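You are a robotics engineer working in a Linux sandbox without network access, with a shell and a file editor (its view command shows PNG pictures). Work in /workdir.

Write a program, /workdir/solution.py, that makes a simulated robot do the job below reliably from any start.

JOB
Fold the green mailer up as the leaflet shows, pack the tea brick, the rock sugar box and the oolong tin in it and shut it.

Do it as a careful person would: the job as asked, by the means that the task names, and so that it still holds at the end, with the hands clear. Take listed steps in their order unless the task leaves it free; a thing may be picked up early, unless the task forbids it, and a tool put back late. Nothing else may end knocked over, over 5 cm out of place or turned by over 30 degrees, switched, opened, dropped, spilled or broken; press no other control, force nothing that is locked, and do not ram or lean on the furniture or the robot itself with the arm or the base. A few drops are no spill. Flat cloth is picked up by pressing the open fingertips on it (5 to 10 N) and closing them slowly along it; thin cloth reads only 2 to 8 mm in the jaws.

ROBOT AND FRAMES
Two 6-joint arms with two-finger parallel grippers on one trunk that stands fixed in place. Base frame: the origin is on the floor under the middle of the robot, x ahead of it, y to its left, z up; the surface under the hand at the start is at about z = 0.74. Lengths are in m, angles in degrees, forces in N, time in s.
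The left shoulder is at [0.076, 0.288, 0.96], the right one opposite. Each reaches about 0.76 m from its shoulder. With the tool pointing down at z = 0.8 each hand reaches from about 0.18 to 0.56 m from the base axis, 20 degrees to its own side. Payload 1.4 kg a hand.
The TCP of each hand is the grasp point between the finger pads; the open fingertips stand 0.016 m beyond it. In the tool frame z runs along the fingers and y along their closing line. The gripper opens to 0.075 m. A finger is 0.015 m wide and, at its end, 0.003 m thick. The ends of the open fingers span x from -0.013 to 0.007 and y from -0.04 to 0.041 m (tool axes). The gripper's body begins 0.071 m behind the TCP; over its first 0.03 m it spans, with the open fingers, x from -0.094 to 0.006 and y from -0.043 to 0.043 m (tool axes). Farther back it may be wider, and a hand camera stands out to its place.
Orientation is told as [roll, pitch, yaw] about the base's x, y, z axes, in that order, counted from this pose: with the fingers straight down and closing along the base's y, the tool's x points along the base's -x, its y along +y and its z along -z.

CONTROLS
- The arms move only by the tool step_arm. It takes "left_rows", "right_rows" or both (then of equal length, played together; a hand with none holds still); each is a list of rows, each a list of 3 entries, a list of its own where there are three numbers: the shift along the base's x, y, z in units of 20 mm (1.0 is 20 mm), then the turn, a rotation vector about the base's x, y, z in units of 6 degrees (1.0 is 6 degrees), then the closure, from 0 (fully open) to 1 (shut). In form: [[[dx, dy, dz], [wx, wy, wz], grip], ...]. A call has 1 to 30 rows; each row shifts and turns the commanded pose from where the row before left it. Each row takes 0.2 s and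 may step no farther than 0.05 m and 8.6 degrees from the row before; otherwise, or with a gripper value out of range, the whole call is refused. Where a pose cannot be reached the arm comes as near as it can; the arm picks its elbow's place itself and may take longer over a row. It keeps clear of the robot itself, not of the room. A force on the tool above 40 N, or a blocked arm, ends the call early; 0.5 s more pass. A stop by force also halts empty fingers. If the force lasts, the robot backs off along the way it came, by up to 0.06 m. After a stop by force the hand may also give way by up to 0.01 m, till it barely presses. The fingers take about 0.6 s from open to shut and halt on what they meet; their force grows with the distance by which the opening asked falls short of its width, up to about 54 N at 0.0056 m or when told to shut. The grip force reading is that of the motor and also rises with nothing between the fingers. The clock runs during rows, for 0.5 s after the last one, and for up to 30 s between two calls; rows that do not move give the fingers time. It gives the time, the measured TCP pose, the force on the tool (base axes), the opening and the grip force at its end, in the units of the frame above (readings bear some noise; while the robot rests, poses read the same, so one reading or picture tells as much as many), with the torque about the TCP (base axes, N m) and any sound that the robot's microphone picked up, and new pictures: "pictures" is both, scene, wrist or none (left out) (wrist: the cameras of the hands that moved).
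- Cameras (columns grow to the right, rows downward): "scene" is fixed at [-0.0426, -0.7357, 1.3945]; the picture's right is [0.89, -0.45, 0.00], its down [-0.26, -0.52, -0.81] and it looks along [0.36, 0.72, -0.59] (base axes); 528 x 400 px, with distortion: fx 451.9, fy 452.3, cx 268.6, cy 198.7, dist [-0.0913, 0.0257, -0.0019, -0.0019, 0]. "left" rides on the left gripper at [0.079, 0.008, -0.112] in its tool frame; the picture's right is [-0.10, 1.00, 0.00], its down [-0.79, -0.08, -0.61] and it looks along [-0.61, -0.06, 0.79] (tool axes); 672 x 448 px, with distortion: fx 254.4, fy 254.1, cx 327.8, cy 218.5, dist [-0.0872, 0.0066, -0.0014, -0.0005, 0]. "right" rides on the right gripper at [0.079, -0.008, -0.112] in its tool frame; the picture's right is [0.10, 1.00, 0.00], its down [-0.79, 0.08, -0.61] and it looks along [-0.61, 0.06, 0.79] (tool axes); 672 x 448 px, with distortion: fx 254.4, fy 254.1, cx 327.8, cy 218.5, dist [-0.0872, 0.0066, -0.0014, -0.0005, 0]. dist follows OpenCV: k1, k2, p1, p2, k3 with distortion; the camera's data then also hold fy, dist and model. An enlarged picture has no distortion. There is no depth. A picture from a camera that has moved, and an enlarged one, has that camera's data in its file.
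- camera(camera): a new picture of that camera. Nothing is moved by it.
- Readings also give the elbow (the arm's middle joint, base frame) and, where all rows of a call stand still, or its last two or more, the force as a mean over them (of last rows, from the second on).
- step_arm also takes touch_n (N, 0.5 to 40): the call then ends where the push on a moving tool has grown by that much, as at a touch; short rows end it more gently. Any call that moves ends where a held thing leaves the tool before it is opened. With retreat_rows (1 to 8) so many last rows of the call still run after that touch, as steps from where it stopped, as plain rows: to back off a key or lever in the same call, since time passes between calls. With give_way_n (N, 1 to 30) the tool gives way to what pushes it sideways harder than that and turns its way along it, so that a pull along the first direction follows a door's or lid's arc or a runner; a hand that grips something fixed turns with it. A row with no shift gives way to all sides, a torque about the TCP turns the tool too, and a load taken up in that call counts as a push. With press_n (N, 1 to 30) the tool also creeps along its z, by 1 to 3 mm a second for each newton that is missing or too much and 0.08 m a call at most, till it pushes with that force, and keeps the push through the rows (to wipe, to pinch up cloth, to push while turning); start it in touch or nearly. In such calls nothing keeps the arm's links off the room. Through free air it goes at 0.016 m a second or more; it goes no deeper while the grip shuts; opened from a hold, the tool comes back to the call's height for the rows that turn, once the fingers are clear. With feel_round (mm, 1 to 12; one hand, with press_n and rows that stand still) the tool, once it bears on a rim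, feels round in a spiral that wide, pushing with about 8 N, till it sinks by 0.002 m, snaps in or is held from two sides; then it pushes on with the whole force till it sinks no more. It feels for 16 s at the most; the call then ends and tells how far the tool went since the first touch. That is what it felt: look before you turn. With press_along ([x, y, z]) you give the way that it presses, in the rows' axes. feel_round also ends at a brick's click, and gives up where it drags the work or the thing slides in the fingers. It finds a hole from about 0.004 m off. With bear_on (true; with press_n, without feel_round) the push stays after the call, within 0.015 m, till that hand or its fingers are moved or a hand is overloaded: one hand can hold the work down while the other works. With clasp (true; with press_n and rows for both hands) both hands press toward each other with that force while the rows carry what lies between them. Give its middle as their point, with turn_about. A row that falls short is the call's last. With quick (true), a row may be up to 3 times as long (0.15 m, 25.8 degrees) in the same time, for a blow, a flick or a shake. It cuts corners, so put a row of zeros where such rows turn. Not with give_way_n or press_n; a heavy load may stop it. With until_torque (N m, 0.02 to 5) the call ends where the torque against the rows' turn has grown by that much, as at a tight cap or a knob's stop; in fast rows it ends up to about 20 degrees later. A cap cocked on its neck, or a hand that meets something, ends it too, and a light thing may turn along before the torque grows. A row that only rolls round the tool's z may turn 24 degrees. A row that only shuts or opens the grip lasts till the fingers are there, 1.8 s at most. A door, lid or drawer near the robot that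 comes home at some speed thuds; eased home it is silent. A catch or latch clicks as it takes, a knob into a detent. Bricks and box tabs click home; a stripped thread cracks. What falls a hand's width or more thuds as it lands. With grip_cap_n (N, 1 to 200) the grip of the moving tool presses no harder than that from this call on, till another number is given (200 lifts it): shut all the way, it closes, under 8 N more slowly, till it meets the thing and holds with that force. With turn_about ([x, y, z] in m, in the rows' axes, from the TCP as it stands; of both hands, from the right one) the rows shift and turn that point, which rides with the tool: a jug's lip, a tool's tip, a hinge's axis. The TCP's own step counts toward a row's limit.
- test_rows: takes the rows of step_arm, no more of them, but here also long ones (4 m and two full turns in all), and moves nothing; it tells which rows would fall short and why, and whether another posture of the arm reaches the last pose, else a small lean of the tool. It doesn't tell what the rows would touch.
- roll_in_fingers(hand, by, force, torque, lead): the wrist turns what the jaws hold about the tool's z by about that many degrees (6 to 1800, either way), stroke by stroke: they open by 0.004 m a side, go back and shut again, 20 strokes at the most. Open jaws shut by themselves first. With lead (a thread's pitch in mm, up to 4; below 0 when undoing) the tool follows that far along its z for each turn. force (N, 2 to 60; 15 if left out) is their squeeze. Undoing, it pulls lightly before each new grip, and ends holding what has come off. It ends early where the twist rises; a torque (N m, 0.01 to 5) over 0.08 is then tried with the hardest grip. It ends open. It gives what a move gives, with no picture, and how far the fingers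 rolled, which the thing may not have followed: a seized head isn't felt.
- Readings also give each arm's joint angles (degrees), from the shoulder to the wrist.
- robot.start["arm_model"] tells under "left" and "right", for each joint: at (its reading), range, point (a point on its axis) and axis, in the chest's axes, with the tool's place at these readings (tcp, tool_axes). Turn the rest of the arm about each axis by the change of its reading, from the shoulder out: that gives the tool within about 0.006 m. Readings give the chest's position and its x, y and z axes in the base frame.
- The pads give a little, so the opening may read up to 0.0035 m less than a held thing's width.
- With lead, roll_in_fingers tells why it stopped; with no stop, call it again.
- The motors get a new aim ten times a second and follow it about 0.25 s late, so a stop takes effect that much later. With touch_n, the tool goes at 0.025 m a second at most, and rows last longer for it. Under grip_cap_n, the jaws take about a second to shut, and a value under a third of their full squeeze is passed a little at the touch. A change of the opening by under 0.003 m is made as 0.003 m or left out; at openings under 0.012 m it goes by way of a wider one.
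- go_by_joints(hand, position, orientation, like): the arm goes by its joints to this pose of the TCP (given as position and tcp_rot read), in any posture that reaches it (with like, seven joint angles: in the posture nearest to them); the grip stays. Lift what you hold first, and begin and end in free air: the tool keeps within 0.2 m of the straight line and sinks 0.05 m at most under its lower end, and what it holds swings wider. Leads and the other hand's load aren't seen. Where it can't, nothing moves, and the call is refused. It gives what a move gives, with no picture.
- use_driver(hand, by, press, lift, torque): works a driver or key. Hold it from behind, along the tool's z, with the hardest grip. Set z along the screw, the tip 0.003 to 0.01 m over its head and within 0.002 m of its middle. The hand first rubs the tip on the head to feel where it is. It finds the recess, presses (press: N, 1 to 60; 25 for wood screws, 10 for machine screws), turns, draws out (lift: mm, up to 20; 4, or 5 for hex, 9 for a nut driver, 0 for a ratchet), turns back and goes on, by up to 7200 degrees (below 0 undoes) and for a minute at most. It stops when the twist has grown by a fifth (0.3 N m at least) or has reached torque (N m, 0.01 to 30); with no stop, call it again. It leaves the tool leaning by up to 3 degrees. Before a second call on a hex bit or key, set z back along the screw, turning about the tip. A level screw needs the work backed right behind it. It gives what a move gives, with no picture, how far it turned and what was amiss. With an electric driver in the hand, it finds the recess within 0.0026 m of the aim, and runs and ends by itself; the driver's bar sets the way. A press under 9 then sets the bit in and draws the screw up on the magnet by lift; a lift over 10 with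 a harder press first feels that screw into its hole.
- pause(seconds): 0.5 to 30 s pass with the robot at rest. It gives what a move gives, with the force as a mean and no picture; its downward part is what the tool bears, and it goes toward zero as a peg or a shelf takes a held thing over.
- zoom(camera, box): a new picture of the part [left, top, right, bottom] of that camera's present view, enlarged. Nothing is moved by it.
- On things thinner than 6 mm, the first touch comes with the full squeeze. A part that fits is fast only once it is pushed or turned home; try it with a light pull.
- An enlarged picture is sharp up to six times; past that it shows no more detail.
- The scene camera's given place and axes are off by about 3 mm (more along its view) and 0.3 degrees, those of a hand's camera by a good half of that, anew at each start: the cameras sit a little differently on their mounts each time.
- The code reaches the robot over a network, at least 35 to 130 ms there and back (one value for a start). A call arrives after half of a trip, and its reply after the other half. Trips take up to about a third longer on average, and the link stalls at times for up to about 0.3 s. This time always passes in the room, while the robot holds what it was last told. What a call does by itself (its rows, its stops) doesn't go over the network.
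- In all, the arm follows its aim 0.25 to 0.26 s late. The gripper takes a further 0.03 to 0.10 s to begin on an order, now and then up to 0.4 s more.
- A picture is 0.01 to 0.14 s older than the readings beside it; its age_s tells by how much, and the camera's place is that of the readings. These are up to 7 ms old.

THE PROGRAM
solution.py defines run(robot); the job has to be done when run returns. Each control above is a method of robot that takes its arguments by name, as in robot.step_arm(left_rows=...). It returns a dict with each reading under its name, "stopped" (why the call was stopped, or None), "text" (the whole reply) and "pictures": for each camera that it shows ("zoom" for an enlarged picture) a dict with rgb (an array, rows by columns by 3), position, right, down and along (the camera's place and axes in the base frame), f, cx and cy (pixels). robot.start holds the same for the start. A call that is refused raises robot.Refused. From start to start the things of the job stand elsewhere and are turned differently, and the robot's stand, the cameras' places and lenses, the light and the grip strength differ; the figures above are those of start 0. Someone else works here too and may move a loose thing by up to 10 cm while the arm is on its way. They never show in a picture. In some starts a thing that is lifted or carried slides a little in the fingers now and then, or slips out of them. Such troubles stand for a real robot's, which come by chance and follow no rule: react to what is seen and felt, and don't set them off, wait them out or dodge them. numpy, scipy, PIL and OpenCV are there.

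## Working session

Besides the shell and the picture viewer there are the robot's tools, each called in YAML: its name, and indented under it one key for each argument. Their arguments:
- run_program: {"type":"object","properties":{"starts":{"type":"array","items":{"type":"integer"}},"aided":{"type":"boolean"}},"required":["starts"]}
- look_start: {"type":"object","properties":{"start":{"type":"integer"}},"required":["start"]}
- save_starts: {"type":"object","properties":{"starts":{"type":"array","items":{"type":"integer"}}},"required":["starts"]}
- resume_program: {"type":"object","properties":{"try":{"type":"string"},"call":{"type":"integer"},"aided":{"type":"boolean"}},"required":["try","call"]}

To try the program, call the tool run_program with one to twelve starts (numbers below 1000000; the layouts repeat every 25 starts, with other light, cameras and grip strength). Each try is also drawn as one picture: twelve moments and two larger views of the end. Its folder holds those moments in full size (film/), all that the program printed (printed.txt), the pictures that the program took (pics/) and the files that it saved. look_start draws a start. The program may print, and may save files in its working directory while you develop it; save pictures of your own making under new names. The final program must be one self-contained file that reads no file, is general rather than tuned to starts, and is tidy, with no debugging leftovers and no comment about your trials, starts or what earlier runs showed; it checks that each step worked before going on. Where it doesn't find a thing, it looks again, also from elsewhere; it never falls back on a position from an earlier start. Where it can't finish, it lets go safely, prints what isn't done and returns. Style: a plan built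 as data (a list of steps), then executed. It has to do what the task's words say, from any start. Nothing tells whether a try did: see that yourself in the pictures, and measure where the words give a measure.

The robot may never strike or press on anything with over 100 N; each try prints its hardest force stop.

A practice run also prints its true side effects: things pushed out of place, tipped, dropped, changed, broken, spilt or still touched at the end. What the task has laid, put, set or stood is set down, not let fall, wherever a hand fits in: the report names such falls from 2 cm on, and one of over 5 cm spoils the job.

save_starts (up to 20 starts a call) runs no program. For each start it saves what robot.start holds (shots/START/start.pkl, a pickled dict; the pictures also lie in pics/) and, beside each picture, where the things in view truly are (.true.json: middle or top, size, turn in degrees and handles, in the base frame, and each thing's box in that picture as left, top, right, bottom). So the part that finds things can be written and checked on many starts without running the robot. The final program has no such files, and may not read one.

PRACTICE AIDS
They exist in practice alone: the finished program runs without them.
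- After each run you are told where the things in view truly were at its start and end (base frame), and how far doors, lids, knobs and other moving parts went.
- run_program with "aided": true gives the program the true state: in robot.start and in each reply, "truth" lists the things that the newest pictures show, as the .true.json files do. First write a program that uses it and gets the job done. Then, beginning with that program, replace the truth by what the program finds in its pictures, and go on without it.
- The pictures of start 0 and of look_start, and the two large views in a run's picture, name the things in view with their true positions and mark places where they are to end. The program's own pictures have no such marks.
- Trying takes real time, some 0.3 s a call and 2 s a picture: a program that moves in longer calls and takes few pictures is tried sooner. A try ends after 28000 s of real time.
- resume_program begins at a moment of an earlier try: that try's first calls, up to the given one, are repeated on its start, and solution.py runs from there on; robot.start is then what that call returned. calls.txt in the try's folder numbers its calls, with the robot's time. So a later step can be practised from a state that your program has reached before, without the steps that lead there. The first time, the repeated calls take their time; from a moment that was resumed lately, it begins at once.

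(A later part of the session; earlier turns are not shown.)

```bash
cd /workdir; cat src/g_walls.py src/i_pack.py src/z_plan.py; cat dev/build.py dev/hooks.py
```

```text
# ---------------------------------------------------------------- front and back wall

class Crease:
    """Axes at a crease of the base that runs away from the robot: x along it, y across it to the base's middle, z up.

    hand is the one outside the crease, helper the other. They are mirrored as needed, so a roll above 0
    always leans the gripper to the outside.
    """

    def __init__(self, job, panel):
        level = job.mailer.level()
        self.origin = apply(level, [*PANELS[INDEX[panel]].hinge, 0])
        inward = (level[:3, 3] - self.origin) / np.linalg.norm(level[:3, 3] - self.origin)
        self.mirror = np.sign(inward[1])
        self.axes = np.array([np.cross(inward, [0, 0, self.mirror]), inward, [0, 0, 1]]).T
        self.hand = job.rig.right if self.mirror > 0 else job.rig.left
        self.helper = job.rig.other(self.hand)

    def way(self, point, roll, pitch=-12, yaw=0, push=(0, 0, 0), grip=None, finger=0):
        """With finger, the point is that of a fingertip this far inward from the middle of the jaws."""
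        R = self.axes @ tool(roll, pitch, yaw) @ np.diag([1, self.mirror, 1])
        touch = finger * self.mirror
        return Way(pose(self.origin + self.axes @ point - touch * R[:, 1], R), self.axes @ push, grip, touch)

    def local(self, point):
        return (point - self.origin) @ self.axes

    def angle_at(self, hand):
        """How far a panel is folded that leans on this hand's fingertips."""
        _, y, z = self.local(hand.tip[:3, 3])
        return heading([-y, z - CARD / 2]) + np.degrees(FINGERTIP / np.hypot(y, z))


FINGERTIP = 3.5
ALONG = -40


def on_panel(angle, radius, x=ALONG):
    """Where fingertips touch the outer face of a panel that is folded by this angle."""
    return np.array([x, -radius * cos(angle) - FINGERTIP * sin(angle), CARD / 2 + radius * sin(angle) - FINGERTIP * cos(angle)])


def inward(angle):
    return np.array([0, sin(angle), cos(angle)])


def crease_moment(angle, rest):
    """About what a long crease resists with, in N mm."""
    return np.clip(6.5 * (angle - rest), 0, 170 + angle)


def hold_down(rig, hand, way, force):
    """Press the shut fingertips on the card."""
    rig.travel(hand, pose([0, 0, 20]) @ way.tip, SHUT)
    rig.move({hand: landing(way.tip, force)}, pace=8, rest=1)


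def let_up(rig, hand, height=40):
    rig.move({hand: [hand.aim, hand.aim @ pose([0, 0, -height])]})


def pinch_front(job, attempt):
    """Pinch the flat front wall between its edge and the base, and tip the gripper over to start the crease."""
    rig = job.rig
    for tip_over, enough in ((28, 17), (42, 17), (42, 14), (42, 12)):
        if off_spot(job.mailer) > 2:
            lay_blank(job, 0)
        crease = Crease(job, "front")
        hand = crease.hand
        job.stand_back(crease.helper)
        pitch = next((pitch for pitch in (-12, -16, -20)
                      if hand.room(crease.way([ALONG, 11.5, 1], -tip_over, pitch, finger=FULL_OPEN / 2).tip) > 3), -25)

        def jaw(z, roll, press=0):
            return crease.way([ALONG, 11.5, z], roll, pitch, push=[0, 0, -press], finger=FULL_OPEN / 2)

        upright = 4 if job.mailer["front"] < 5 else 0
        rig.travel(hand, jaw(22, upright).tip, OPEN)
        rig.settle(hand)
        rig.move({hand: [jaw(1, upright, press) for press in (0, 2, 2, 22)]}, pace=8, rest=1)
        rig.set_grip(hand, SHUT, cap=15)
        stop = rig.move({hand: [jaw(1, -roll, 22) for roll in span(0, tip_over, 4)]}, rest=1, may_stop=True)
        if not stop:
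            rig.move({hand: [jaw(1, -15, 22), jaw(1, -15, 3)]}, may_stop=True)
        rig.set_grip(hand, OPEN)
        rig.move({hand: pose([0, 0, 50]) @ hand.aim})
        rig.travel(hand, crease.way([ALONG, -120, 60], 50).tip, SHUT)
        job.look({"front": (0, 35)}, shift=6)
        if job.mailer["front"] > enough:
            return
    raise Trouble("the front wall doesn't come up")


def tilt_base(job, attempt):
    """Hold the back wall down and raise the whole base by the front wall: that starts the back crease."""
    if off_spot(job.mailer) > 2.4 and job.mailer["back"] < 5:
        lay_blank(job, 1)
    rig, front, back = job.rig, Crease(job, "front"), Crease(job, "back")
    hand, depth = front.hand, 2 * HALF_WIDTH
    hold_down(rig, back.hand, back.way([ALONG + 20, -16, 1], 38), 14)
    lean = job.mailer["front"] + 5
    rig.travel(hand, front.way([ALONG, -85, 20], 55).tip, SHUT)
    rig.move({hand: front.way([ALONG, -68, 4], 55)}, pace=10)
    rig.settle(hand)
    touch = on_panel(lean, 36) - [0, depth, 0]

    def raised(angle, force):
        return front.way(rx(-angle) @ touch + [0, depth, 0], np.interp(angle, [30, 100], [55, 35]), push=force * inward(angle + 8))

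    rig.move({hand: [front.way([ALONG, touch[1] + depth, 4], 55), raised(0, 0)]}, pace=8)
    rig.move({hand: [raised(angle, min(angle / 7, 2)) for angle in span(0, 100, 6)]}, pace=20, rest=1)
    rig.move({hand: [raised(angle, 0) for angle in span(100, 35, 8)] + [front.way([ALONG, -70, 90], 55)]}, pace=25)

    def lowered(angle):
        return back.way(rx(angle) @ [ALONG + 20, 52, 3], np.interp(angle, [0, 70], [22, 38]))

    rig.move({back.hand: [back.hand.aim, back.way([ALONG + 20, -8, 30], 38)]})
    rig.move({back.hand: [lowered(angle) for angle in span(75, 0, 8)]}, pace=10, rest=2)
    rig.move({back.hand: back.way([ALONG + 20, 70, 90], 22)})
    job.mailer["back"] = 50
    job.believe(job.mailer)
    job.stand_back()
    job.look({"front": (10, 45), "back": (25, 70)}, shift=15)


# where the helper holds the base (from the crease; its roll, pitch and force), and how far out the hand comes in from
WALL_WORK = {"back": (90, -44, -12, 15, 165), "front": (64, 0, 0, 18, 60)}


def press_over(job, wall, peak):
    """Push the wall over to about this angle and let it spring back. Gives the angle that it reached."""
    rig, crease, rest, radius = job.rig, Crease(job, wall), job.mailer[wall], 43
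    hand, helper = crease.hand, crease.helper
    inside, roll, pitch, weight, outside = WALL_WORK[wall]
    holder = crease.way([ALONG + 20, inside, 1], roll, pitch)

    def pushed(angles, extra=0, share=1):
        forces = [share * (crease_moment(angle, rest) / radius + extra) * inward(angle) for angle in angles]
        return {hand: [crease.way(on_panel(angle, radius), np.interp(angle, [75, 150], [55, 40]),
                                  np.interp(angle, [75, 150], [-18, -28]), push=force)
                       for angle, force in zip(angles, forces)],
                helper: [Way(holder.tip, crease.axes @ [0, -0.6 * force[1], -weight]) for force in forces]}

    start = pushed([rest - 13])[hand][0]
    job.stand_back(hand)
    hold_down(rig, helper, holder, weight)
    rig.travel(hand, pose(crease.axes @ [0, -outside, 12]) @ start.tip, SHUT)
    rig.move({hand: [pose(crease.axes @ [0, -30, 0]) @ start.tip, start]}, pace=18)
    rig.move(pushed(span(rest - 13, peak, 7)), rest=2)
    extra = 0
    for _ in range(5):
        short = peak - crease.angle_at(hand)
        tell('at %.0f extra %.1f' % (peak - short, extra))
        if short < 3:
            break
        extra += min(0.25 * short, 3)
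        rig.move(pushed([peak], extra), rest=2)
    reached = crease.angle_at(hand)
    rig.move(pushed(span(peak, 62, 9), share=0.4))
    rig.move({hand: pose(crease.axes @ [0, -90, 15]) @ hand.aim, helper: holder})
    rig.move({helper: pose([0, 0, 70]) @ holder.tip})
    job.mailer[wall] = max(rest, 0.6 * reached - 10)
    for side in HANDS:
        ear = f"{side} {wall} ear"
        job.mailer[ear] = min(job.mailer[ear], np.interp(reached, [140, 155, 165, 175], [0, -15, -35, -50]))
    job.believe(job.mailer)
    return reached


def stand_wall(job, attempt, wall, peak, least):
    """Over-fold the wall so far that it springs back to nearly upright."""
    for _ in range(3):
        if job.mailer[wall] > least:
            return
        reached = press_over(job, wall, peak)
        job.stand_back()
        job.look({wall: (60, 98), f"left {wall} ear": (-55, 0), f"right {wall} ear": (-55, 0)}, shift=8)
        peak = min(reached + (least + 6 - job.mailer[wall]) / 0.6, 170)
    raise Trouble(f"the {wall} wall doesn't stay up")


# ---------------------------------------------------------------- packing

WING_ROOM, FLAP_ROOM = 15, 9


def leaves_room(job, item):
    """Whether the item lies in the box, clear of the sides for the lid's wings and of the front for its flap."""
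    place = job.places[item.name]
    x, y, _ = apply(inverse(job.mailer.level()) @ place, body(item)).T
    return is_within(job.mailer, place[:3, 3]) and abs(x).max() < HALF_LENGTH - WING_ROOM and y.min() > FLAP_ROOM - HALF_WIDTH


def pack(job, attempt, item, along, slide):
    """Lay the item in its place in the row, and see that it lies well."""
    for moves in range(4):
        level = job.mailer.level()
        hold = hover_over(job, item, [level @ pose([along, across, CARD], rz(90)) for across in (0, 6)])
        if hold:
            carry(job, item, hold, slide * level[:3, 0])
            find_item(job, item)
        elif not is_within(job.mailer, job.places[item.name][:3, 3]):
            park(job, item)
        place = job.places[item.name]
        in_row = abs(apply(inverse(level), place[:3, 3])[0] - along - slide) < 9
        tell('seen %s' % apply(inverse(level), place[:3, 3]))
        if leaves_room(job, item) and (in_row or moves):
            return
    raise Trouble(f"the {item.name} doesn't lie well in the box")


# ---------------------------------------------------------------- the plan

# unsure and states tell Job.look what a step that went wrong may have left behind
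Step = namedtuple("Step", "what action settings unsure states", defaults=({}, {}, ({},)))
TRIES = 3

# roll, pitch and yaw of the tool, the camera's distance, and how far beyond the blank's middle it looks
FIRST_LOOKS = [(5, -15, 0, 380, 0), (10, 12, 0, 260, -60), (48, 0, 0, 340, -20), (-12, -20, -35, 290, 50),
               (25, 0, 65, 290, 0), (30, -10, -70, 280, 0)]
SECOND_LOOKS = [(50, -12, 0, 220, -40), (55, 0, 0, 300, 40), (20, -12, 0, 200, 20), (-25, -15, 0, 240, -60),
                (0, -32, 0, 260, 80), (0, 5, 0, 210, -60), (15, -15, 80, 240, 0), (15, -5, -80, 240, 0)]
WALLS = {"front": (0, 100), "back": (0, 100)}

PLAN = [
    Step("find the flat mailer", find_blank, unsure=None),
    Step("gauge the arms", gauge_arms, dict(postures=FIRST_LOOKS), None),
    Step("set aside what is in the way", make_room),
    Step("lay the blank straight", lay_blank),
    Step("gauge the arms at the work spot", gauge_arms, dict(postures=SECOND_LOOKS), None),
    Step("start the front crease", pinch_front, {}, {"front": (0, 45)}),
    Step("start the back crease", tilt_base, {}, WALLS),
    Step("stand the back wall up", stand_wall, dict(wall="back", peak=147, least=66), WALLS),
    Step("stand the front wall up", stand_wall, dict(wall="front", peak=164, least=76), WALLS),
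    Step("turn the front to the robot", face_robot, {}, WALLS),
    *[Step(f"fold the {side} {end} ear in", fold_ear, dict(side=side, end=end), {f"{side} {end} ear": (-40, 105), end: (55, 100)})
      for side in HANDS for end in ("back", "front")],
    Step("draw the back wall upright", raise_back, {}, STANDING),
    Step("set the box straight", face_robot),
    *[Step(f"roll the {side} side wall over till it clicks", lock_side, dict(side=side), *chain_doubts(side))
      for side in HANDS[::-1]],
    Step("set the box straight again", face_robot),
    Step("pack the tea brick", pack, dict(item=BRICK, along=49, slide=0)),
    Step("pack the rock sugar box", pack, dict(item=SUGAR, along=-8, slide=7)),
    Step("pack the oolong tin", pack, dict(item=TIN, along=-55, slide=9)),
    Step("tuck the lid's wings in", tuck_wings, {}, {"lid": (-15, 90), **dict.fromkeys(WINGS, (-10, 92))},
         [{"lid": lid, **dict.fromkeys(WINGS, wing)} for lid, wing in ((0, 0), (15, 50), (65, 88))]),
    Step("bend the flap", bend_flap, {}, LID_FREE),
    Step("tuck the flap in", tuck_flap, {}, LID_FREE, [{"lid": 65, "flap": 25}, {"lid": 62, "flap": 65}, {"lid": 90, "flap": 90}]),
    Step("press the lid home", press_lid, {}, LID_FREE),
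]


def perform(job, step):
    """Carry a step out. After trouble: let go, see how things stand, and try again."""
    for attempt in range(TRIES):
        try:
            if attempt and step.unsure is not None:
                job.stand_back()
                job.look(step.unsure, shift=20, states=step.states)
            step.action(job, attempt, **step.settings)
            return True
        except Trouble as trouble:
            print(f"{step.what}: {trouble}")
            job.let_go()
    return False


def run(robot):
    job = Job(robot)
    for k, step in enumerate(PLAN):
        if not perform(job, step):
            print("Not done:", "; ".join(later.what for later in PLAN[k:]))
            return
"""build.py [-f] [-r RUN STEP] [-l LAST] [extra.py]  -> solution.py"""
import sys,glob,pickle,base64
a=sys.argv[1:];s=''.join(open(f).read() for f in sorted(glob.glob('/workdir/src/*.py')))
if '-f' not in a:
    res=None;last=None
    if '-r' in a:
        i=a.index('-r');d=glob.glob(f'/workdir/runs/{a[i+1]}*')[0];b=open(f'{d}/st{a[i+2]}.pkl','rb').read()
        res=base64.b64encode(b).decode();print('try',d.split('/')[-1],'call',pickle.loads(b)['n'])
    if '-l' in a: last=int(a[a.index('-l')+1])
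    s+=open('/workdir/dev/hooks.py').read()+f'\nRESUME={res!r}\nLAST={last}\n'
    for f in a:
        if f.endswith('.py'): s+=open(f).read()
compile(s,'solution.py','exec');open('/workdir/solution.py','w').write(s)


# ================================================================ DEV HOOKS
import pickle, base64, time, traceback
from PIL import Image
np.set_printoptions(precision=1, suppress=True, linewidth=200)
TN = {'front': 'front wall', 'back': 'back wall', 'lid': 'lid', 'flap': 'tuck flap'}
for _s in ('left', 'right'):
    TN.update({_s + ' front ear': _s + ' front ear', _s + ' back ear': _s + ' back ear', _s + ' wall': _s + ' outer wall',
               _s + ' top': _s + ' wall top', _s + ' inner': _s + ' inner wall', _s + ' wing': _s + ' lid wing'})
SHORT = {n: ''.join(w[0] for w in n.split()).upper() if ' ' in n else n[:2] for n in TN}
for _s in 'lr': SHORT[('left' if _s == 'l' else 'right') + ' wing'] = _s.upper() + 'G'


class Spy:
    def __init__(s, robot, n):
        s.r, s.n, s.start, s.Refused, s.T, s.fresh = robot, n, robot.start, robot.Refused, {}, set()
        s.held = {}
        s.take(robot.start)

    def take(s, rep):
        s.last = rep
        t = rep.get('truth') or []
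        t = t['things'] if isinstance(t, dict) else t
        s.fresh = {x['name'].replace('green mailer ', '') for x in t}
        for x in t:
            o = s.T.get(x['name'])
            if o and x['name'] in ('green mailer', 'tea brick', 'rock sugar box', 'oolong tin') and 'JOB' in globals():
                d = np.linalg.norm(np.subtract(x['centre'], o['centre'])) * 1e3
                if d > 12 and (x['name'] != 'green mailer' and not s.held.get(x['name']) or min(h.tip[2, 3] for h in JOB.rig.hands) > 830 and x['name'] == 'green mailer'):
                    print(f"#{s.n} JUMP {x['name']} {o['centre']} -> {x['centre']}")
        s.T.update({x['name'].replace('green mailer ', ''): x for x in t})

    def __getattr__(s, name):
        def call(**kw):
            s.n += 1
            rep = getattr(s.r, name)(**kw)
            s.take(rep)
            x = [f'{k}: {v}' for k, v in rep.items() if ('reach' in k or k == 'stopped') and v]
            x += [l for l in rep.get('text', '').split('\n') if any(w in l for w in ('click', 'sound', 'heard', 'thud', 'crack'))]
            if x: print(f'  #{s.n}', *[y[:110] for y in x])
            return rep
        return call


def angs(m): return ' '.join(f'{SHORT[n]}={m[n]:.0f}' for n in TN if abs(m[n]) > .9)
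def where(m): return f'@{m.pose[0,3]:.0f},{m.pose[1,3]:.0f},{m.yaw:.0f}'


def true_mailer():
    T = SPY.T
    m = copy.deepcopy(JOB.mailer)
    if 'green mailer' in T:
        g = T['green mailer']
        m.pose = pose([g['centre'][0] * 1e3, g['centre'][1] * 1e3, TABLE], rz(g['yaw']))
        m.tilt = g['tilt']
    for n, t in TN.items():
        if t in T: m[n] = T[t]['now']
    for wall, kids in (('back', ['lid', 'left wing', 'right wing', 'left back ear', 'right back ear']), ('front', ['left front ear', 'right front ear'])):
        kid = next((k for k in kids if TN[k] in SPY.fresh), None)
        if kid and TN[wall] not in SPY.fresh and 'green mailer' in SPY.fresh and not m.tilt and 30 < m[wall] < 110 and m['lid'] < 10:
            o = np.array([c[:2] for c in PANELS[INDEX[kid]].outline]); M = cv2.moments(o.astype(np.float32)); mid = [M['m10'] / M['m00'], M['m01'] / M['m00'], 1.35]
            a = np.arange(30, 110, 1.)
            m[wall] = a[np.argmin([np.linalg.norm(apply(m.folded({wall: x}).frame(kid), mid) - np.array(T[TN[kid]]['centre']) * 1e3) for x in a])]
    return m


def tell(tag=''):
    tag = tag.replace("array", "")
    if 'green mailer' in SPY.T:
        m = true_mailer()
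        news = [f'{SHORT[n]}={m[n]:.0f}' for n in TN if abs(m[n] - TOLD.get(n, 0)) > 0.9]
        TOLD.update({n: m[n] for n in TN if abs(m[n] - TOLD.get(n, 0)) > 0.9})
        print(f'#{SPY.n} {tag} T{where(m)}' + f' t{m.tilt}' * bool(m.tilt), *news)
    else:
        print(f'#{SPY.n} {tag}')


def titems(tag=''):
    if 'green mailer' not in SPY.T: return
    L = inverse(true_mailer().level())
    print('   items', tag, *[f"{it.name.split()[-1]}{apply(L, np.array(SPY.T[it.name]['centre']) * 1e3)}y{wrap(SPY.T[it.name]['yaw'] - true_mailer().yaw, 180):.0f}t{SPY.T[it.name].get('tilt')}"
                             for it in ITEMS if it.name in SPY.T and np.linalg.norm(apply(L, np.array(SPY.T[it.name]['centre']) * 1e3)) < 150])


def snap(name, half=170, at=(0, 0, 30)):
    sc = SPY.camera(camera='scene')['pictures']['scene'] if 'scene' not in CAMS else CAMS['scene']
    CAMS['scene'] = sc
    v = View(sc, camera_pose(sc), (1, 1)); p = apply(JOB.mailer.level(), at); u = v.pixels(p)
    h = half * sc['f'] / np.linalg.norm(p - v.pose[:3, 3])
    r = SPY.zoom(camera='scene', box=[int(max(0, u[0] - h)), int(max(0, u[1] - h * .75)), int(min(528, u[0] + h)), int(min(400, u[1] + h * .75))])
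    Image.fromarray(np.clip(r['pictures']['zoom']['rgb'] * 1.3, 0, 255).astype(np.uint8)).save(name + '.png')


def wsnap(hand, name, box=(148, 20, 508, 260)):
    r = SPY.zoom(camera=hand.name, box=list(box))
    Image.fromarray(np.clip(r['pictures']['zoom']['rgb'] * 1.3, 0, 255).astype(np.uint8)).save(name + '.png')


CAMS = {}
TOLD = {}
USE_TRUTH = False
_look, _solve = Job.look, solve_arms


def solve_arms(rounds):
    r = _solve(rounds); print('arms', *[v[0] for v in r[0].values()], 'misfit %.2f' % r[2], len(rounds[-1][1])); return r


def dev_look(self, unsure=None, shift=4, states=({},)):
    a = (); k = dict(unsure=unsure, shift=shift, states=states)
    if 'MOCK' in globals():
        for n, (lo, hi) in (k.get('unsure') or {}).items(): self.mailer[n] = (lo + hi) / 2 if not lo <= self.mailer[n] <= hi or self.mailer[n] == 0 else self.mailer[n]
        for n in ('front', 'back'):
            if self.mailer[n] > 70: self.mailer[n] = 88
        return self.believe(self.mailer)
    before = copy.deepcopy(self.mailer)
    log = []
    view = self.rig.view
    self.rig.view = lambda *b, **c: log.append(view(*b, **c)) or log[-1]
    try:
        fit = _look(self, *a, **k)
    except Trouble:
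        if not USE_TRUTH: raise
        fit = None; print('LOOK FAILED')
    finally:
        del self.rig.view
        t = true_mailer() if 'green mailer' in SPY.T else None
        pickle.dump(dict(before=vars(before), args=(k.get('unsure'), k.get('shift', 4)), truth=t and vars(t), views=[(v.picture, v.pose, v.doubt, v.blind > 0) for v in log]), open(f'look{SPY.n}.pkl', 'wb'))
    if t and fit:
        m = fit.mailer
        bad = ' '.join(f'{SHORT[n]}:{m[n]:.0f}/{t[n]:.0f}' for n in TN if abs(m[n] - t[n]) > (3 if n in (k.get('unsure') or {}) else 7))
        print(f'#{SPY.n} look s{fit.support} m{fit.misfit:.2f} d', (m.pose - t.pose)[:2, 3], '%.1f' % wrap(m.yaw - t.yaw), bad)
    if USE_TRUTH:
        if fit and np.linalg.norm((fit.mailer.pose - t.pose)[:2, 3]) < 20: t.pose = fit.mailer.pose
        self.believe(t)
    return fit


Job.look = dev_look
_travel, _carry = Rig.travel, carry


def dev_travel(self, hand, *a, **k):
    _travel(self, hand, *a, **k)
    d, t = gap(hand.tip, hand.aim)
    if d > 7 or t > 2: print(f'#{SPY.n} DRIFT {hand.name}', (hand.tip - hand.aim)[:3, 3], '%.1f' % t, hand.trim, SPY.last.get(hand.name + '_ft_force'))


def carry(job, item, *a, **k):
    SPY.held[item.name] = True
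    _carry(job, item, *a, **k)
    SPY.held[item.name] = False


Rig.travel = dev_travel


def freeze(job, k):
    d = {key: v for key, v in vars(job).items() if key not in ('rig', 'mailer', 'rounds')}
    return dict(k=k, n=SPY.n, job=d, mailer=vars(job.mailer), hands=[dict(vars(h), way=tuple(h.way)) for h in job.rig.hands],
                rounds=[(b, [tuple(s) for s in ss]) for b, ss in job.rounds], T=SPY.T)


import sys, builtins
QUIET = True
_out = []


def print(*a, **k):
    line = ' '.join(map(str, a))
    _out.append(line)
    open('log.txt', 'a').write(line + '\n')
    if not QUIET or not line.lstrip().startswith(('#', 'arms', 'items')): builtins.print(line[:200])


def run(robot):
    global SPY, JOB
    st = pickle.loads(base64.b64decode(RESUME)) if RESUME else None
    SPY = Spy(robot, st['n'] if st else 0)
    if st:
        fake = dict(position=[0, 0, 0], right=[1, 0, 0], down=[0, 1, 0], along=[0, 0, 1])
        SPY.start = dict(SPY.pause(seconds=0.5), pictures=dict(left=fake, right=fake))
    JOB = job = Job(SPY)
    first = 0
    if st:
        first = st['k']; vars(job).update(st['job']); vars(job.mailer).update(st['mailer'])
        for h, d in zip(job.rig.hands, st['hands']): vars(h).update(d, way=Way(*d['way']))
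        job.rounds = [(b, [Sighting(*s) for s in ss]) for b, ss in st['rounds']]
        SPY.T = st['T'] | SPY.T
        job.believe(job.mailer)
    if 'patch' in globals(): patch(job)
    for k, step in list(enumerate(PLAN))[first:LAST]:
        t0 = time.process_time()
        try:
            ok = perform(job, step)
        except Exception:
            print(traceback.format_exc()[-700:]); ok = False
        tell(f'[{k}] {step.what} ({time.process_time() - t0:.0f}s) {where(job.mailer)} |')
        if 'pack' in step.what or 'flap' in step.what: titems()
        if not ok:
            print('FAILED at', k, step.what); break
        pickle.dump(freeze(job, k + 1), open(f'st{k + 1}.pkl', 'wb'))
    if 'green mailer' in SPY.T: print('END', angs(true_mailer()))
```

```bash
cd /workdir; cat src/h_sides.py
```

```text
# ---------------------------------------------------------------- ears and side walls

FACING = pose([430, 0, TABLE], rz(-90))
CARD_GRIP = 25
EARS = [f"{side} {end} ear" for side in HANDS for end in ("back", "front")]
BENT_BACK = {"front": -36, "back": -6}     # where over-folding their walls leaves the ears
EAR_PEAK, EAR_IN = {"front": 156, "back": 166}, 70
STANDING = {"front": (65, 100), "back": (55, 100), **dict.fromkeys(EARS, (-50, 105))}


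def front_wall_grip(mailer, x, heel, lean):
    """Jaws over the top of the front wall at x, their heel toward this end of it and raised by lean."""
    frame = mailer.frames()[INDEX["front"]]
    along, down = -heel * frame[:3, 0], frame[:3, 1]
    return pose(apply(frame, [x, -94, CARD / 2]), np.array([along, np.cross(down, along), down]).T @ ry(-lean))


def has_card(hand):
    return 0.4 < hand.opening < 7


def take_front_wall(job, hand, tip):
    rig, up = job.rig, -job.mailer.frames()[INDEX["front"]][:3, 1]
    rig.travel(hand, pose(48 * up) @ tip, closure(32))
    rig.settle(hand)
    rig.move({hand: tip}, pace=15)
    rig.set_grip(hand, SHUT, CARD_GRIP)
    if not has_card(hand):
        raise Trouble("the front wall isn't in the jaws")


def leave_front_wall(job, hand):
    job.rig.set_grip(hand, closure(26))
    job.rig.move({hand: pose([0, 0, 55]) @ hand.aim}, may_stop=True)


def face_robot(job, attempt):
    """Turn and shift the box by its front wall, taking a new hold where the wrist can't turn on."""
    rig = job.rig
    for _ in range(5):
        now = job.mailer.level()
        distance, angle = gap(now, FACING)
        if distance < 12 and angle < 4:
            return
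        motions = [blend(now, FACING, share) @ inverse(now) for share in np.linspace(0, 1, 13)]
        choices = []
        for hand, heel, lean in product(rig.hands, (1, -1), (10, 30)):
            tip = front_wall_grip(job.mailer, -26 * heel, heel, lean)
            rooms = np.minimum.accumulate([min(hand.room(m @ tip), hand.room(pose([0, 0, 55]) @ m @ tip)) for m in motions])
            if tip[1, 3] * hand.side > -45:
                choices.append(((rooms > 4).sum(), rooms[0], hand, tip))
        count, _, hand, tip = max(choices, key=lambda choice: choice[:2])
        if count < 2:
            raise Trouble("neither hand reaches the front wall")
        job.stand_back(rig.other(hand))
        take_front_wall(job, hand, tip)
        rig.move({hand: [pose([0, 0, 1]) @ motion @ tip for motion in motions[:count]]}, pace=15, rest=1, may_stop=True)
        leave_front_wall(job, hand)
        job.mailer.pose = motions[count - 1] @ job.mailer.pose
        job.believe(job.mailer)
        job.stand_back()
        job.look(STANDING, shift=12)
    raise Trouble("the box doesn't come to face the robot")


def hold_base(job, crease, inside, roll):
    """The helper holds the base down, this far from the crease."""
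    holder = crease.way([-12, inside, 1], -roll, -24)
    job.stand_back(crease.hand)
    hold_down(job.rig, crease.helper, holder, 18)


def leave_base(job, crease):
    helper = crease.helper
    job.rig.move({helper: [helper.aim, pose([-10, 0, 70]) @ helper.aim]})


def push_ear(job, side, end, peak):
    """Push the ear round, well past square, so that it springs back to lie along the side."""
    rig, name, crease = job.rig, f"{side} {end} ear", Crease(job, f"{side} wall")
    hand, rest = crease.hand, job.mailer[name]
    first = rest if rest > 30 else min(rest, BENT_BACK[end])

    def pushed(angle, share=1, beyond=0):
        """Behind a back ear, the gripper's heel is turned away from the wing above it."""
        frame = job.mailer.folded({name: angle}).frame(name)
        under_wing = np.interp(angle, [20, 80], [end == "back", 0])
        point = apply(frame, [-(138 + 3 * under_wing + beyond) * SIDE[side], 88 if end == "back" else -88, -5])
        force = share * 0.28 * crease_moment(angle, rest) / 42 * frame[:3, 2]
        pitch = np.interp(angle, [40, 150], [-10, -22]) if end == "back" else 0
        return crease.way(crease.local(point), 48 + 4 * under_wing, pitch, 90 + 30 * under_wing, push=force @ crease.axes)

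    hold_base(job, crease, 108, 15)
    rig.travel(hand, pushed(first - 10, beyond=43).tip, SHUT)
    rig.settle(hand)
    rig.move({hand: [pushed(first - 14, beyond=20)] + [pushed(angle) for angle in span(first - 16, peak, 9)]}, pace=14, rest=2)
    tell('peak')
    rig.move({hand: [pushed(angle, 0.4) for angle in span(peak, 70, 12)]}, pace=20)
    rig.move({hand: hand.aim @ pose([0, 0, -60])})
    leave_base(job, crease)
    job.believe(job.mailer.folded({name: 84}))
    job.peer(hand)
    job.look(STANDING)


def fold_ear(job, attempt, side, end):
    if job.mailer[f"{side} {end} ear"] < EAR_IN:
        push_ear(job, side, end, EAR_PEAK[end] + 6 * attempt)
    if job.mailer[f"{side} {end} ear"] < EAR_IN:
        raise Trouble(f"the {side} {end} ear doesn't stay in")


def corner_grip(mailer, side, panel, point, lean):
    """Jaws over the upper edge of an ear or a wing, leaning away from its crease so that their heel clears the lid."""
    frame = mailer.frame(f"{side} {panel}")
    out, up = -SIDE[side] * frame[:3, 0], frame[:3, 1]
    axes = np.array([out, np.cross(-up, out), -up]).T @ ry(-lean)
    return pose(apply(frame, [-SIDE[side] * point[0], point[1], CARD / 2]), axes)


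def square_back(job, hand):
    """Draw the back wall upright by this hand's back ear, and go on holding the box down by it."""
    rig, start = job.rig, job.mailer["back"]

    def gripped(angle):
        return corner_grip(job.mailer.folded({"back": angle}), hand.name, "back ear", (138, 90), 42)

    rig.travel(hand, gripped(start) @ pose([0, 0, -45]), closure(36))
    rig.settle(hand)
    rig.move({hand: gripped(start)}, pace=15)
    rig.set_grip(hand, SHUT, 1.5 * CARD_GRIP)
    if not 0.4 < hand.opening < 12:
        raise Trouble("the back ear isn't in the jaws")
    over = np.clip(0.3 * (90 - start), 0.5, 6)     # the ear meets the base and slips in the jaws
    rig.move({hand: [Way(gripped(angle), (0, 0, -12)) for angle in span(start, 90 + over, 4)]}, pace=10, rest=2)
    rig.move({hand: Way(gripped(90 + 0.5 * over), (0, 0, -4.5))}, rest=1)
    job.believe(job.mailer.folded({"back": 90}))


def leave_ear(rig, hand):
    rig.move({hand: Way(hand.aim, grip=closure(30))}, rest=1)
    rig.move({hand: hand.aim @ pose([0, 0, -45])}, pace=15)


def raise_back(job, attempt):
    """Folding the ears leaves the back wall leaning. Its ear would then stand above the side and bend the wrong crease."""
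    job.stand_back(job.rig.left)
    square_back(job, job.rig.right)
    leave_ear(job.rig, job.rig.right)
    job.believe(job.mailer.folded({"back": 74}))
    job.peer(job.rig.right)
    job.look(STANDING, shift=12)
    if job.mailer["back"] < 60:
        raise Trouble("the back wall sank again")


CHAIN_ALONG = -30
TABS = 2
SQUEEZES = (22, 22, 30, 16)     # how hard the jaws hold the doubled wall while they lean, try by try
DOUBLED = (90, 80, 100)
CHAIN_STATES = ((0, 0, 0), (15, 45, 30), (45, 20, 20), (45, 40, 55), DOUBLED)


def chain(side):
    return [f"{side} {name}" for name in ("wall", "top", "inner")]


def chain_doubts(side):
    """What Job.look needs to know of a side that may have sprung open."""
    return {**STANDING, **dict.fromkeys(chain(side), (0, 105))}, [dict(zip(chain(side), angles)) for angles in CHAIN_STATES]


def is_doubled(mailer, side):
    return sum(mailer[name] for name in chain(side)) > 225


class Roll:
    """Ways for a fingertip on the inner wall, by how far a side's three creases are folded in all."""

    def __init__(self, crease, rest=(0, 0, 0)):
        self.crease, self.outer, self.start = crease, rest[0], sum(rest)
        self.upright = min(self.start + (94 - self.outer) / 0.75, 200)     # the outer wall stands
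        self.level = max(self.upright, 170)                                # the inner wall can be held down from above

    def point(self, total):
        def along(angle):
            return np.array([0, -cos(angle), sin(angle)])

        outer, slope = np.clip(self.outer + 0.75 * (total - self.start), 0, 90), max(total, 52)
        edge = [CHAIN_ALONG, 0, CARD / 2] + 58.6 * along(outer) + 6.4 * along((outer + total) / 2) + 61.3 * along(total)
        return edge - 22 * along(slope) - 2.5 * inward(slope)

    def way(self, total, opening=0, share=0.6):
        """Past level, friction lets the fingertip push straight down; the jaws do the rest between them."""
        outer = min(0.75 * total, 90)
        force = share * max(crease_moment(outer, 0) / 100, crease_moment((total - outer) / 2, 0) / 38)
        return self.crease.way(self.point(total), np.interp(total, [60, 125, 190], [48, 22, 0]), -15,
                               push=force * inward(min(total, 180)), grip=closure(opening), finger=opening / 2)

    def width(self, total):
        return self.point(total)[1] + np.interp(total, [125, 205, 225], [30, 24, 3])

    def astride(self, start, end, share=0.6):
        """With the other finger outside the outer wall."""
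        return [self.way(total, self.width(total), share) for total in span(start, end, 5)]


def seat_tabs(rig, crease, hold):
    """Squeeze the doubled wall low down, then lean the jaws inward: that draws the tabs down into their slots.

    Gives whether the jaws met the doubled wall at all.
    """
    hand = crease.hand

    def astride(opening, height, roll=0, press=0):
        return crease.way([CHAIN_ALONG, opening / 2 - 1 + 1.3 * roll, height], roll, -15, push=(0, 0, -press),
                          grip=closure(opening) if opening > 9 else SHUT)

    rig.move({hand: astride(38, 6, press=5)}, pace=6, rest=2)
    rig.move({hand: astride(38, 10, press=-1)}, pace=6, rest=2)
    tell('raised %s' % crease.local(hand.tip[:3, 3]))
    rig.move({hand: astride(9, 10, press=-1)}, pace=3, rest=3, grip_cap_n=50)
    tell('shut %.1f %s' % (hand.opening, crease.local(hand.tip[:3, 3])))
    squeezed = hand.opening
    if 6 < squeezed < 12:
        rig.move({hand: hand.way}, rest=1, grip_cap_n=hold)
        for lean in (8, 15, 22):
            stop = rig.move({hand: [astride(9, 4, -roll, 13) for roll in span(lean - 7, lean, 3)]}, rest=1, may_stop=True)
            tell('rolled %.1f %s %.1f' % (hand.opening, crease.local(hand.tip[:3, 3]), gap(hand.tip, astride(9, 0).tip)[1]))
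            if stop or rig.clicks >= TABS:
                break
    rig.move({hand: hand.way._replace(grip=closure(30), push=0.5 * hand.way.push)}, may_stop=True)
    rig.move({hand: [astride(30, 3, -8, 6), astride(30, 6)]}, pace=4, rest=1)
    tell('open')
    return squeezed > 6


def raise_side(job, side, roll):
    """Hold the box by its front wall and swing the side up. The box is lifted to get a fingertip under a side that lies flat."""
    rig, crease, flat = job.rig, roll.crease, not roll.start
    hand, helper = crease.hand, crease.helper
    first = 12 if flat else roll.start - 15
    under = roll.way(first).tip
    rig.travel(hand, crease.way([CHAIN_ALONG, -150, max(30, under[2, 3] - TABLE - 20 * flat)], 48, -15).tip, SHUT)
    hold, upright = (front_wall_grip(mailer, 26 * SIDE[side], -SIDE[side], 40)
                     for mailer in (job.mailer, job.mailer.folded({"front": 89})))
    take_front_wall(job, helper, hold)
    if flat:
        rig.move({helper: Way(pose([0, 0, 42]) @ hold, (0, 0, 0.5))}, pace=15)
    rig.move({hand: [pose(crease.axes @ [0, -25, 2]) @ under, under]}, pace=12, rest=1)
    tell('under')
    rig.move({helper: [hold, Way(upright, (0, 0, -12))]}, pace=10, rest=1)
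    parting = [roll.way(roll.upright, opening) for opening in span(0, roll.width(roll.upright), 9)]
    rig.move({hand: [roll.way(total) for total in span(first, roll.upright, 7)] + parting
              + roll.astride(roll.upright, roll.level)}, pace=16)
    tell('170')
    rig.move({helper: upright})
    leave_front_wall(job, helper)
    job.mailer["front"] = 89


def roll_side(job, side):
    """Raise the outer wall and roll the inner wall over the ears."""
    rig, crease, doubled = job.rig, Crease(job, f"{side} wall"), is_doubled(job.mailer, side)
    hand, helper = crease.hand, crease.helper
    rest, fresh = [job.mailer[name] for name in chain(side)], Roll(crease)
    roll = fresh if doubled or sum(rest) < 25 else Roll(crease, rest)
    if doubled:
        job.stand_back(helper)
        rig.travel(hand, roll.way(roll.level, roll.width(roll.level)).tip, closure(roll.width(roll.level)))
    else:
        raise_side(job, side, roll)
    square_back(job, helper)
    tell('squared %s' % (helper.tip - helper.aim)[:3, 3])
    rig.move({hand: roll.astride(roll.level, 205)}, pace=16, rest=2)
    tell('205 %s' % (hand.tip - hand.aim)[:3, 3])
    rig.move({hand: roll.astride(205, 230)}, pace=8, rest=1)
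    tell('230 %s' % (hand.tip - hand.aim)[:3, 3])
    for hold in SQUEEZES:
        if not seat_tabs(rig, crease, hold) or rig.clicks:
            break
    rig.move({hand: fresh.astride(230, 140, share=0)}, pace=16)
    tell('up %s' % (helper.tip - helper.aim)[:3, 3])
    leave_ear(rig, helper)
    tell('free')
    job.believe(job.mailer.folded(dict(zip(chain(side), DOUBLED))))
    job.peer(hand)
    unsure, states = (STANDING, ({},)) if rig.clicks else chain_doubts(side)
    job.look(unsure, 12, states)


def press_ridge(job, side):
    """Press on the inner corner of the side wall's ridge, so that its tabs sit deep."""
    rig, crease = job.rig, Crease(job, f"{side} wall")
    hand, ridge = crease.hand, crease.way([-10, 6, 62], -6, -10, 90).tip
    rig.travel(hand, pose([0, 0, 15]) @ ridge, closure(40))
    rig.settle(hand)
    rig.move({hand: landing(ridge, 20)}, pace=6, rest=2)
    tell('ridge %s' % (hand.tip - hand.aim)[:3, 3])
    let_up(rig, hand)
    job.stand_back(hand)


def lock_side(job, attempt, side):
    """Roll the side wall over its ears and press it home, till its tabs have clicked."""
    if not attempt:
        job.rig.clicks = 0
    if attempt and job.mailer[f"{side} wall"] < 20:     # ears that stand out jam the outer wall
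        for end in EAR_PEAK:
            push_ear(job, side, end, EAR_PEAK[end] + 8)
    if not job.rig.clicks:
        roll_side(job, side)
    if not job.rig.clicks and not is_doubled(job.mailer, side):
        raise Trouble("the inner wall sprang back")
    press_ridge(job, side)
    if not job.rig.clicks:
        raise Trouble("the tabs didn't click home")
    job.mailer.lock(chain(side) + [f"{side} front ear", f"{side} back ear", "front", "back"])
```

```bash
cd /workdir; cat src/j_close.py
```

```text
# ---------------------------------------------------------------- shutting the lid

WINGS = [f"{side} wing" for side in HANDS]
LID_HINGE, FLAP_HINGE = 116.6, 231.6
SHUT_LID = 79
WINGS_IN = 40      # the lid's angle at which the side walls keep the wings in
LID_FREE = {"lid": (40, 92), "flap": (0, 100)}


def wing_grip(mailer, side):
    return corner_grip(mailer, side, "wing", (113, LID_HINGE + 82), 38)


def tuck_wings(job, attempt):
    """Turn both wings in, and tip the lid forward by them till they stand between the side walls."""
    rig, mailer = job.rig, job.mailer
    if mailer["lid"] > 50:
        return job.believe(mailer.folded(dict.fromkeys(WINGS, 88)))

    def gripped(hand, wing, lid):
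        """The grippers splay a little as the wings come in, which keeps the two wrists apart."""
        trial = mailer.folded({f"{hand.name} wing": wing, "lid": lid})
        tip, splay = wing_grip(trial, hand.name), np.interp(wing, [60, 90], [0, 3 * hand.side]) * trial.frame("lid")[:3, 2]
        return Way(about(tip[:3, 3], turn(splay)) @ tip, (0, 0, -min(4.5, 175 / (82 * sin(max(lid, 0)) + 25))))

    for hand in rig.hands:
        rig.travel(hand, wing_grip(mailer, hand.name) @ pose([0, 0, -55]), closure(32))
    rig.settle(*rig.hands)
    rig.move({hand: wing_grip(mailer, hand.name) for hand in rig.hands}, pace=15)
    rig.move({hand: hand.way._replace(grip=SHUT) for hand in rig.hands}, rest=3, grip_cap_n=1.5 * CARD_GRIP)
    if not all(has_card(hand) for hand in rig.hands):
        raise Trouble("a wing isn't in the jaws")
    rig.move({hand: [gripped(hand, wing, mailer["lid"]) for wing in np.linspace(mailer[f"{hand.name} wing"], 93, 20)]
              for hand in rig.hands}, rest=2)
    tell('turned')
    rig.move({hand: [gripped(hand, np.interp(lid, [5, 18, 36], [93, 97, 95]), lid) for lid in span(mailer["lid"], WINGS_IN, 3)]
              for hand in rig.hands}, rest=2)
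    tell('carried %s %s' % tuple((hand.tip - hand.aim)[:3, 3] for hand in rig.hands))
    job.believe(mailer.folded({"lid": WINGS_IN, **dict.fromkeys(WINGS, 92)}))
    hand, helper, axes = rig.right, rig.left, job.mailer.frame("lid")[:3, :3]

    def leave_wing(hand):
        rig.move({hand: Way(hand.aim, grip=closure(20))}, rest=1)
        clear = pose(axes @ [0, 32, 14]) @ hand.aim
        rig.move({hand: [clear, pose([0, 75 * hand.side, 0]) @ clear]}, pace=15)

    def carried(lid):
        return Way(flap_grip(job.mailer.folded({"lid": lid})), (0, 0, -2.5))

    def pressed(lid):
        return on_lid(job, helper, lid, 75, np.interp(lid, [56, 62], [0, 1]) * np.array([-1.5 * cos(lid), 0, -5]))

    rig.move({helper: Way(helper.aim, (0, 0, -4))})
    leave_wing(hand)
    tell('one left')
    rig.travel(hand, carried(WINGS_IN).tip @ pose([0, 0, -50]), closure(36))
    rig.settle(hand)
    rig.move({hand: carried(WINGS_IN).tip}, pace=15)
    rig.set_grip(hand, SHUT, CARD_GRIP)
    if not has_card(hand):
        raise Trouble("the flap isn't in the jaws")
    rig.move({hand: carried(WINGS_IN)})
    leave_wing(helper)
    tell('both left %s' % (hand.tip - hand.aim)[:3, 3])
    job.stand_back(helper)
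    rig.move({hand: [carried(lid) for lid in span(WINGS_IN, 59, 4)]}, pace=12, rest=2)
    tell('61 %s' % (hand.tip - hand.aim)[:3, 3])
    job.believe(job.mailer.folded({"lid": 59}))
    rig.travel(helper, pressed(48).tip, SHUT)
    rig.move({helper: [pressed(56), pressed(61)]}, pace=8, rest=1)
    rig.move({hand: Way(hand.aim, grip=closure(30))}, rest=1)
    rig.move({hand: hand.aim @ pose([0, 0, -50])}, pace=15)
    tell('flap left')
    job.stand_back(hand)
    rig.move({helper: [pressed(lid) for lid in span(61, 89, 5)]}, pace=12, rest=2)
    tell('lid down')
    rig.move({helper: [helper.aim] + [on_lid(job, helper, lid, 75) for lid in span(80, 30, 10)]}, pace=12, rest=2)
    tell('lid free')
    job.believe(job.mailer.folded({"lid": 60, **dict.fromkeys(WINGS, 88)}))
    job.stand_back()
    job.look({"lid": (10, 90)}, shift=10)
    if job.mailer["lid"] < 50:
        raise Trouble("the wings aren't between the side walls")


def flap_grip(mailer):
    """Jaws over the straight flap's right corner."""
    frame = mailer.frame("flap")
    along, down = -frame[:3, 0], -frame[:3, 1]
    return pose(apply(frame, [52, FLAP_HINGE + 26, CARD / 2]), np.array([along, np.cross(down, along), down]).T @ ry(48))


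def lid_point(mailer, hand, lid, out, aside):
    return apply(mailer.folded({"lid": lid}).frame("lid"), [-hand.side * aside, LID_HINGE + out, -2 * cos(lid)])


def on_lid(job, hand, lid, out, push=(0, 0, 0), aside=25, roll=25, pitch=6):
    """Shut fingertips on the lid's top, this far out from its hinge."""
    crease = Crease(job, f"{hand.name} wall")
    return crease.way(crease.local(lid_point(job.mailer, hand, lid, out, aside)), roll, pitch, 90, push=push)


FLAP_ASIDE, FLAP_EDGE = 26, 284.3


def bend_flap(job, attempt):
    """Hold the lid down and fold its flap over the front wall."""
    rig, crease = job.rig, Crease(job, "right wall")
    hand, helper, start, rest = crease.hand, crease.helper, job.mailer["lid"], job.mailer["flap"]
    peak = 68 + 8 * attempt

    def pushed(flap, share=1, lid=None):
        frame = job.mailer.folded({"lid": lid or np.interp(flap, [30, 50, 72], [88, 86, 82]), "flap": flap}).frame("flap")
        point = apply(frame, [FLAP_ASIDE, FLAP_HINGE + 40, -2.5 * sin(flap)])
        force = share * (crease_moment(flap, rest) + max(0, 3 * (flap - 40))) / 40 * frame[:3, 2]
        return crease.way(crease.local(point), 15, np.interp(flap, [0, 70], [-10, -30]), 90, push=force @ crease.axes)

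    def held(lid, weight, brace=0):
        return on_lid(job, helper, lid, 35, (-brace, 0, -weight))

    rig.travel(helper, held(start - 25, 0).tip, SHUT)
    rig.move({helper: [held(start, 0), held(88, 14)]}, pace=8, rest=1)
    tell('held')
    rig.travel(hand, pushed(rest - 10, lid=start).tip, SHUT)
    ways = [pushed(flap) for flap in span(rest - 10, peak, 6)]
    rig.move({hand: ways, helper: [held(88, 14, 0.5 * way.push[0]) for way in ways]}, pace=8, rest=2)
    tell('peak %s' % (hand.tip - hand.aim)[:3, 3])
    rig.move({hand: [pushed(flap, 0.3) for flap in span(peak, 0, 10)] + [pushed(0, lid=55)], helper: held(88, 14)}, pace=12)
    rig.move({hand: pose([0, 60 * hand.side, 15]) @ hand.aim})
    rig.move({helper: [held(88, 0), held(50, 0), pose([0, 0, 30]) @ held(50, 0).tip]}, pace=10)
    job.believe(job.mailer.folded({"lid": 68, "flap": 30}))
    job.stand_back()
    job.look({"lid": (45, 90), "flap": (0, 60)}, shift=8)
    if job.mailer["flap"] < 12:
        raise Trouble("the flap stays straight")


def is_shut(mailer):
    return mailer["lid"] > SHUT_LID and mailer["flap"] > SHUT_LID


def tuck_flap(job, attempt):
    """Push the flap's edge in over the front wall, and shut the lid with the fingertips as a shoehorn."""
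    rig, crease, behind, mailer = job.rig, Crease(job, "right wall"), Crease(job, "left wall"), job.mailer
    hand, helper, rest = crease.hand, crease.helper, mailer["flap"]
    hinge = apply(mailer.frame("lid"), [FLAP_ASIDE, LID_HINGE, 0])
    if is_shut(mailer):
        return

    def edge(lid, flap):
        return apply(mailer.folded({"lid": lid, "flap": flap}).frame("flap"), [FLAP_ASIDE, FLAP_EDGE, 0])

    def horn(point, force=0, press=0):
        """The push points at the lid's hinge, so it folds the flap and leaves the lid."""
        along = (hinge - point) / np.linalg.norm(hinge - point)
        return crease.way(crease.local(point) - [2.5, 0, 9], 25, -14, 90, push=force * along @ crease.axes - [0, 0, press])

    def backstop(force=0, off=(0, 0, 0)):
        return behind.way(behind.local(apply(mailer.level(), [FLAP_ASIDE, 64, 53])) + off, 55, 9, 90, push=(-force, 0, 0))

    def pressed(lid, force=0):
        return on_lid(job, helper, lid, 58, (-0.3 * force * cos(lid), 0, -force), 55, 33, 10)

    def short():
        return crease.local(hand.aim[:3, 3]) - crease.local(hand.tip[:3, 3])

    flaps = span(rest, 116, 5)
    edges = [edge(np.interp(flap, [rest, 90, 116], [mailer["lid"], 53, 52]), flap) for flap in flaps]
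    forces = [crease_moment(flap, rest) / np.interp(flap, [0, 30, 60, 90, 116], [5, 19, 33, 47, 68]) for flap in flaps]
    rig.travel(helper, backstop(off=(12, 0, 8)).tip, SHUT)
    rig.travel(hand, pose([-22, 0, 0]) @ horn(edges[0]).tip, SHUT)
    rig.settle(hand, helper)
    rig.move({hand: horn(edges[0]), helper: backstop()}, pace=8)
    rig.move({hand: list(map(horn, edges, forces, np.interp(flaps, [80, 110], [-1.5, 0]))), helper: [backstop(force) for force in forces]}, pace=8, rest=2)
    force = forces[-1]
    for _ in range(4):
        tell('push %.1f %s' % (force, short()))
        if short()[0] < 2:
            break
        force += min(0.3 * short()[0] + 0.5, 3)
        rig.move({hand: horn(edges[-1], force), helper: backstop(force)}, rest=2)
    inside = np.array([*edges[-1][:2], TABLE + 62])
    rig.move({hand: horn(inside, force, 3)}, pace=4, rest=2)
    tell('hook %s' % short())
    rig.move({hand: horn(inside, 0, 1), helper: [backstop(), backstop(off=(12, 0, 8))]}, pace=4, rest=1)
    tell('relaxed %s' % short())
    job.believe(mailer.folded({"lid": 55, "flap": 110}))
    if short()[0] > 16 or short()[2] < -6:
        raise Trouble("the fingertips aren't inside the front wall")
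    rig.travel(helper, pressed(35).tip)
    rig.move({helper: [pressed(54), pressed(62, 8), pressed(72, 10)]}, pace=6, rest=2)
    tell('pressed %s %s' % (short(), (helper.tip - helper.aim)[:3, 3]))
    rig.move({hand: [hand.aim, hand.aim @ pose([0, 0, -14]), pose([-50, 0, 30]) @ hand.aim]}, pace=6)
    tell('out')
    rig.move({helper: pressed(90, 16)}, pace=6, rest=2, may_stop=True)
    tell('shut %s' % (helper.tip - helper.aim)[:3, 3])
    let_up(rig, helper)
    job.believe(mailer.folded({"lid": 90, "flap": 90}))
    job.stand_back()
    job.look(LID_FREE, shift=10)
    if not is_shut(job.mailer):
        raise Trouble("the lid doesn't stay shut")


def press_lid(job, attempt):
    """Press the lid home along its front edge."""
    rig = job.rig
    for hand in rig.hands:
        spot = on_lid(job, hand, 90, 100, aside=45, roll=15, pitch=-5)
        rig.travel(hand, pose([0, 0, 28]) @ spot.tip, SHUT)
        rig.move({hand: landing(spot.tip, 10)}, pace=6, rest=2)
        tell('home %s' % (hand.tip - hand.aim)[:3, 3])
        let_up(rig, hand)
        job.stand_back(hand)
    job.look(LID_FREE, shift=6)
    if not is_shut(job.mailer):
        raise Trouble("the lid doesn't stay shut")
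```

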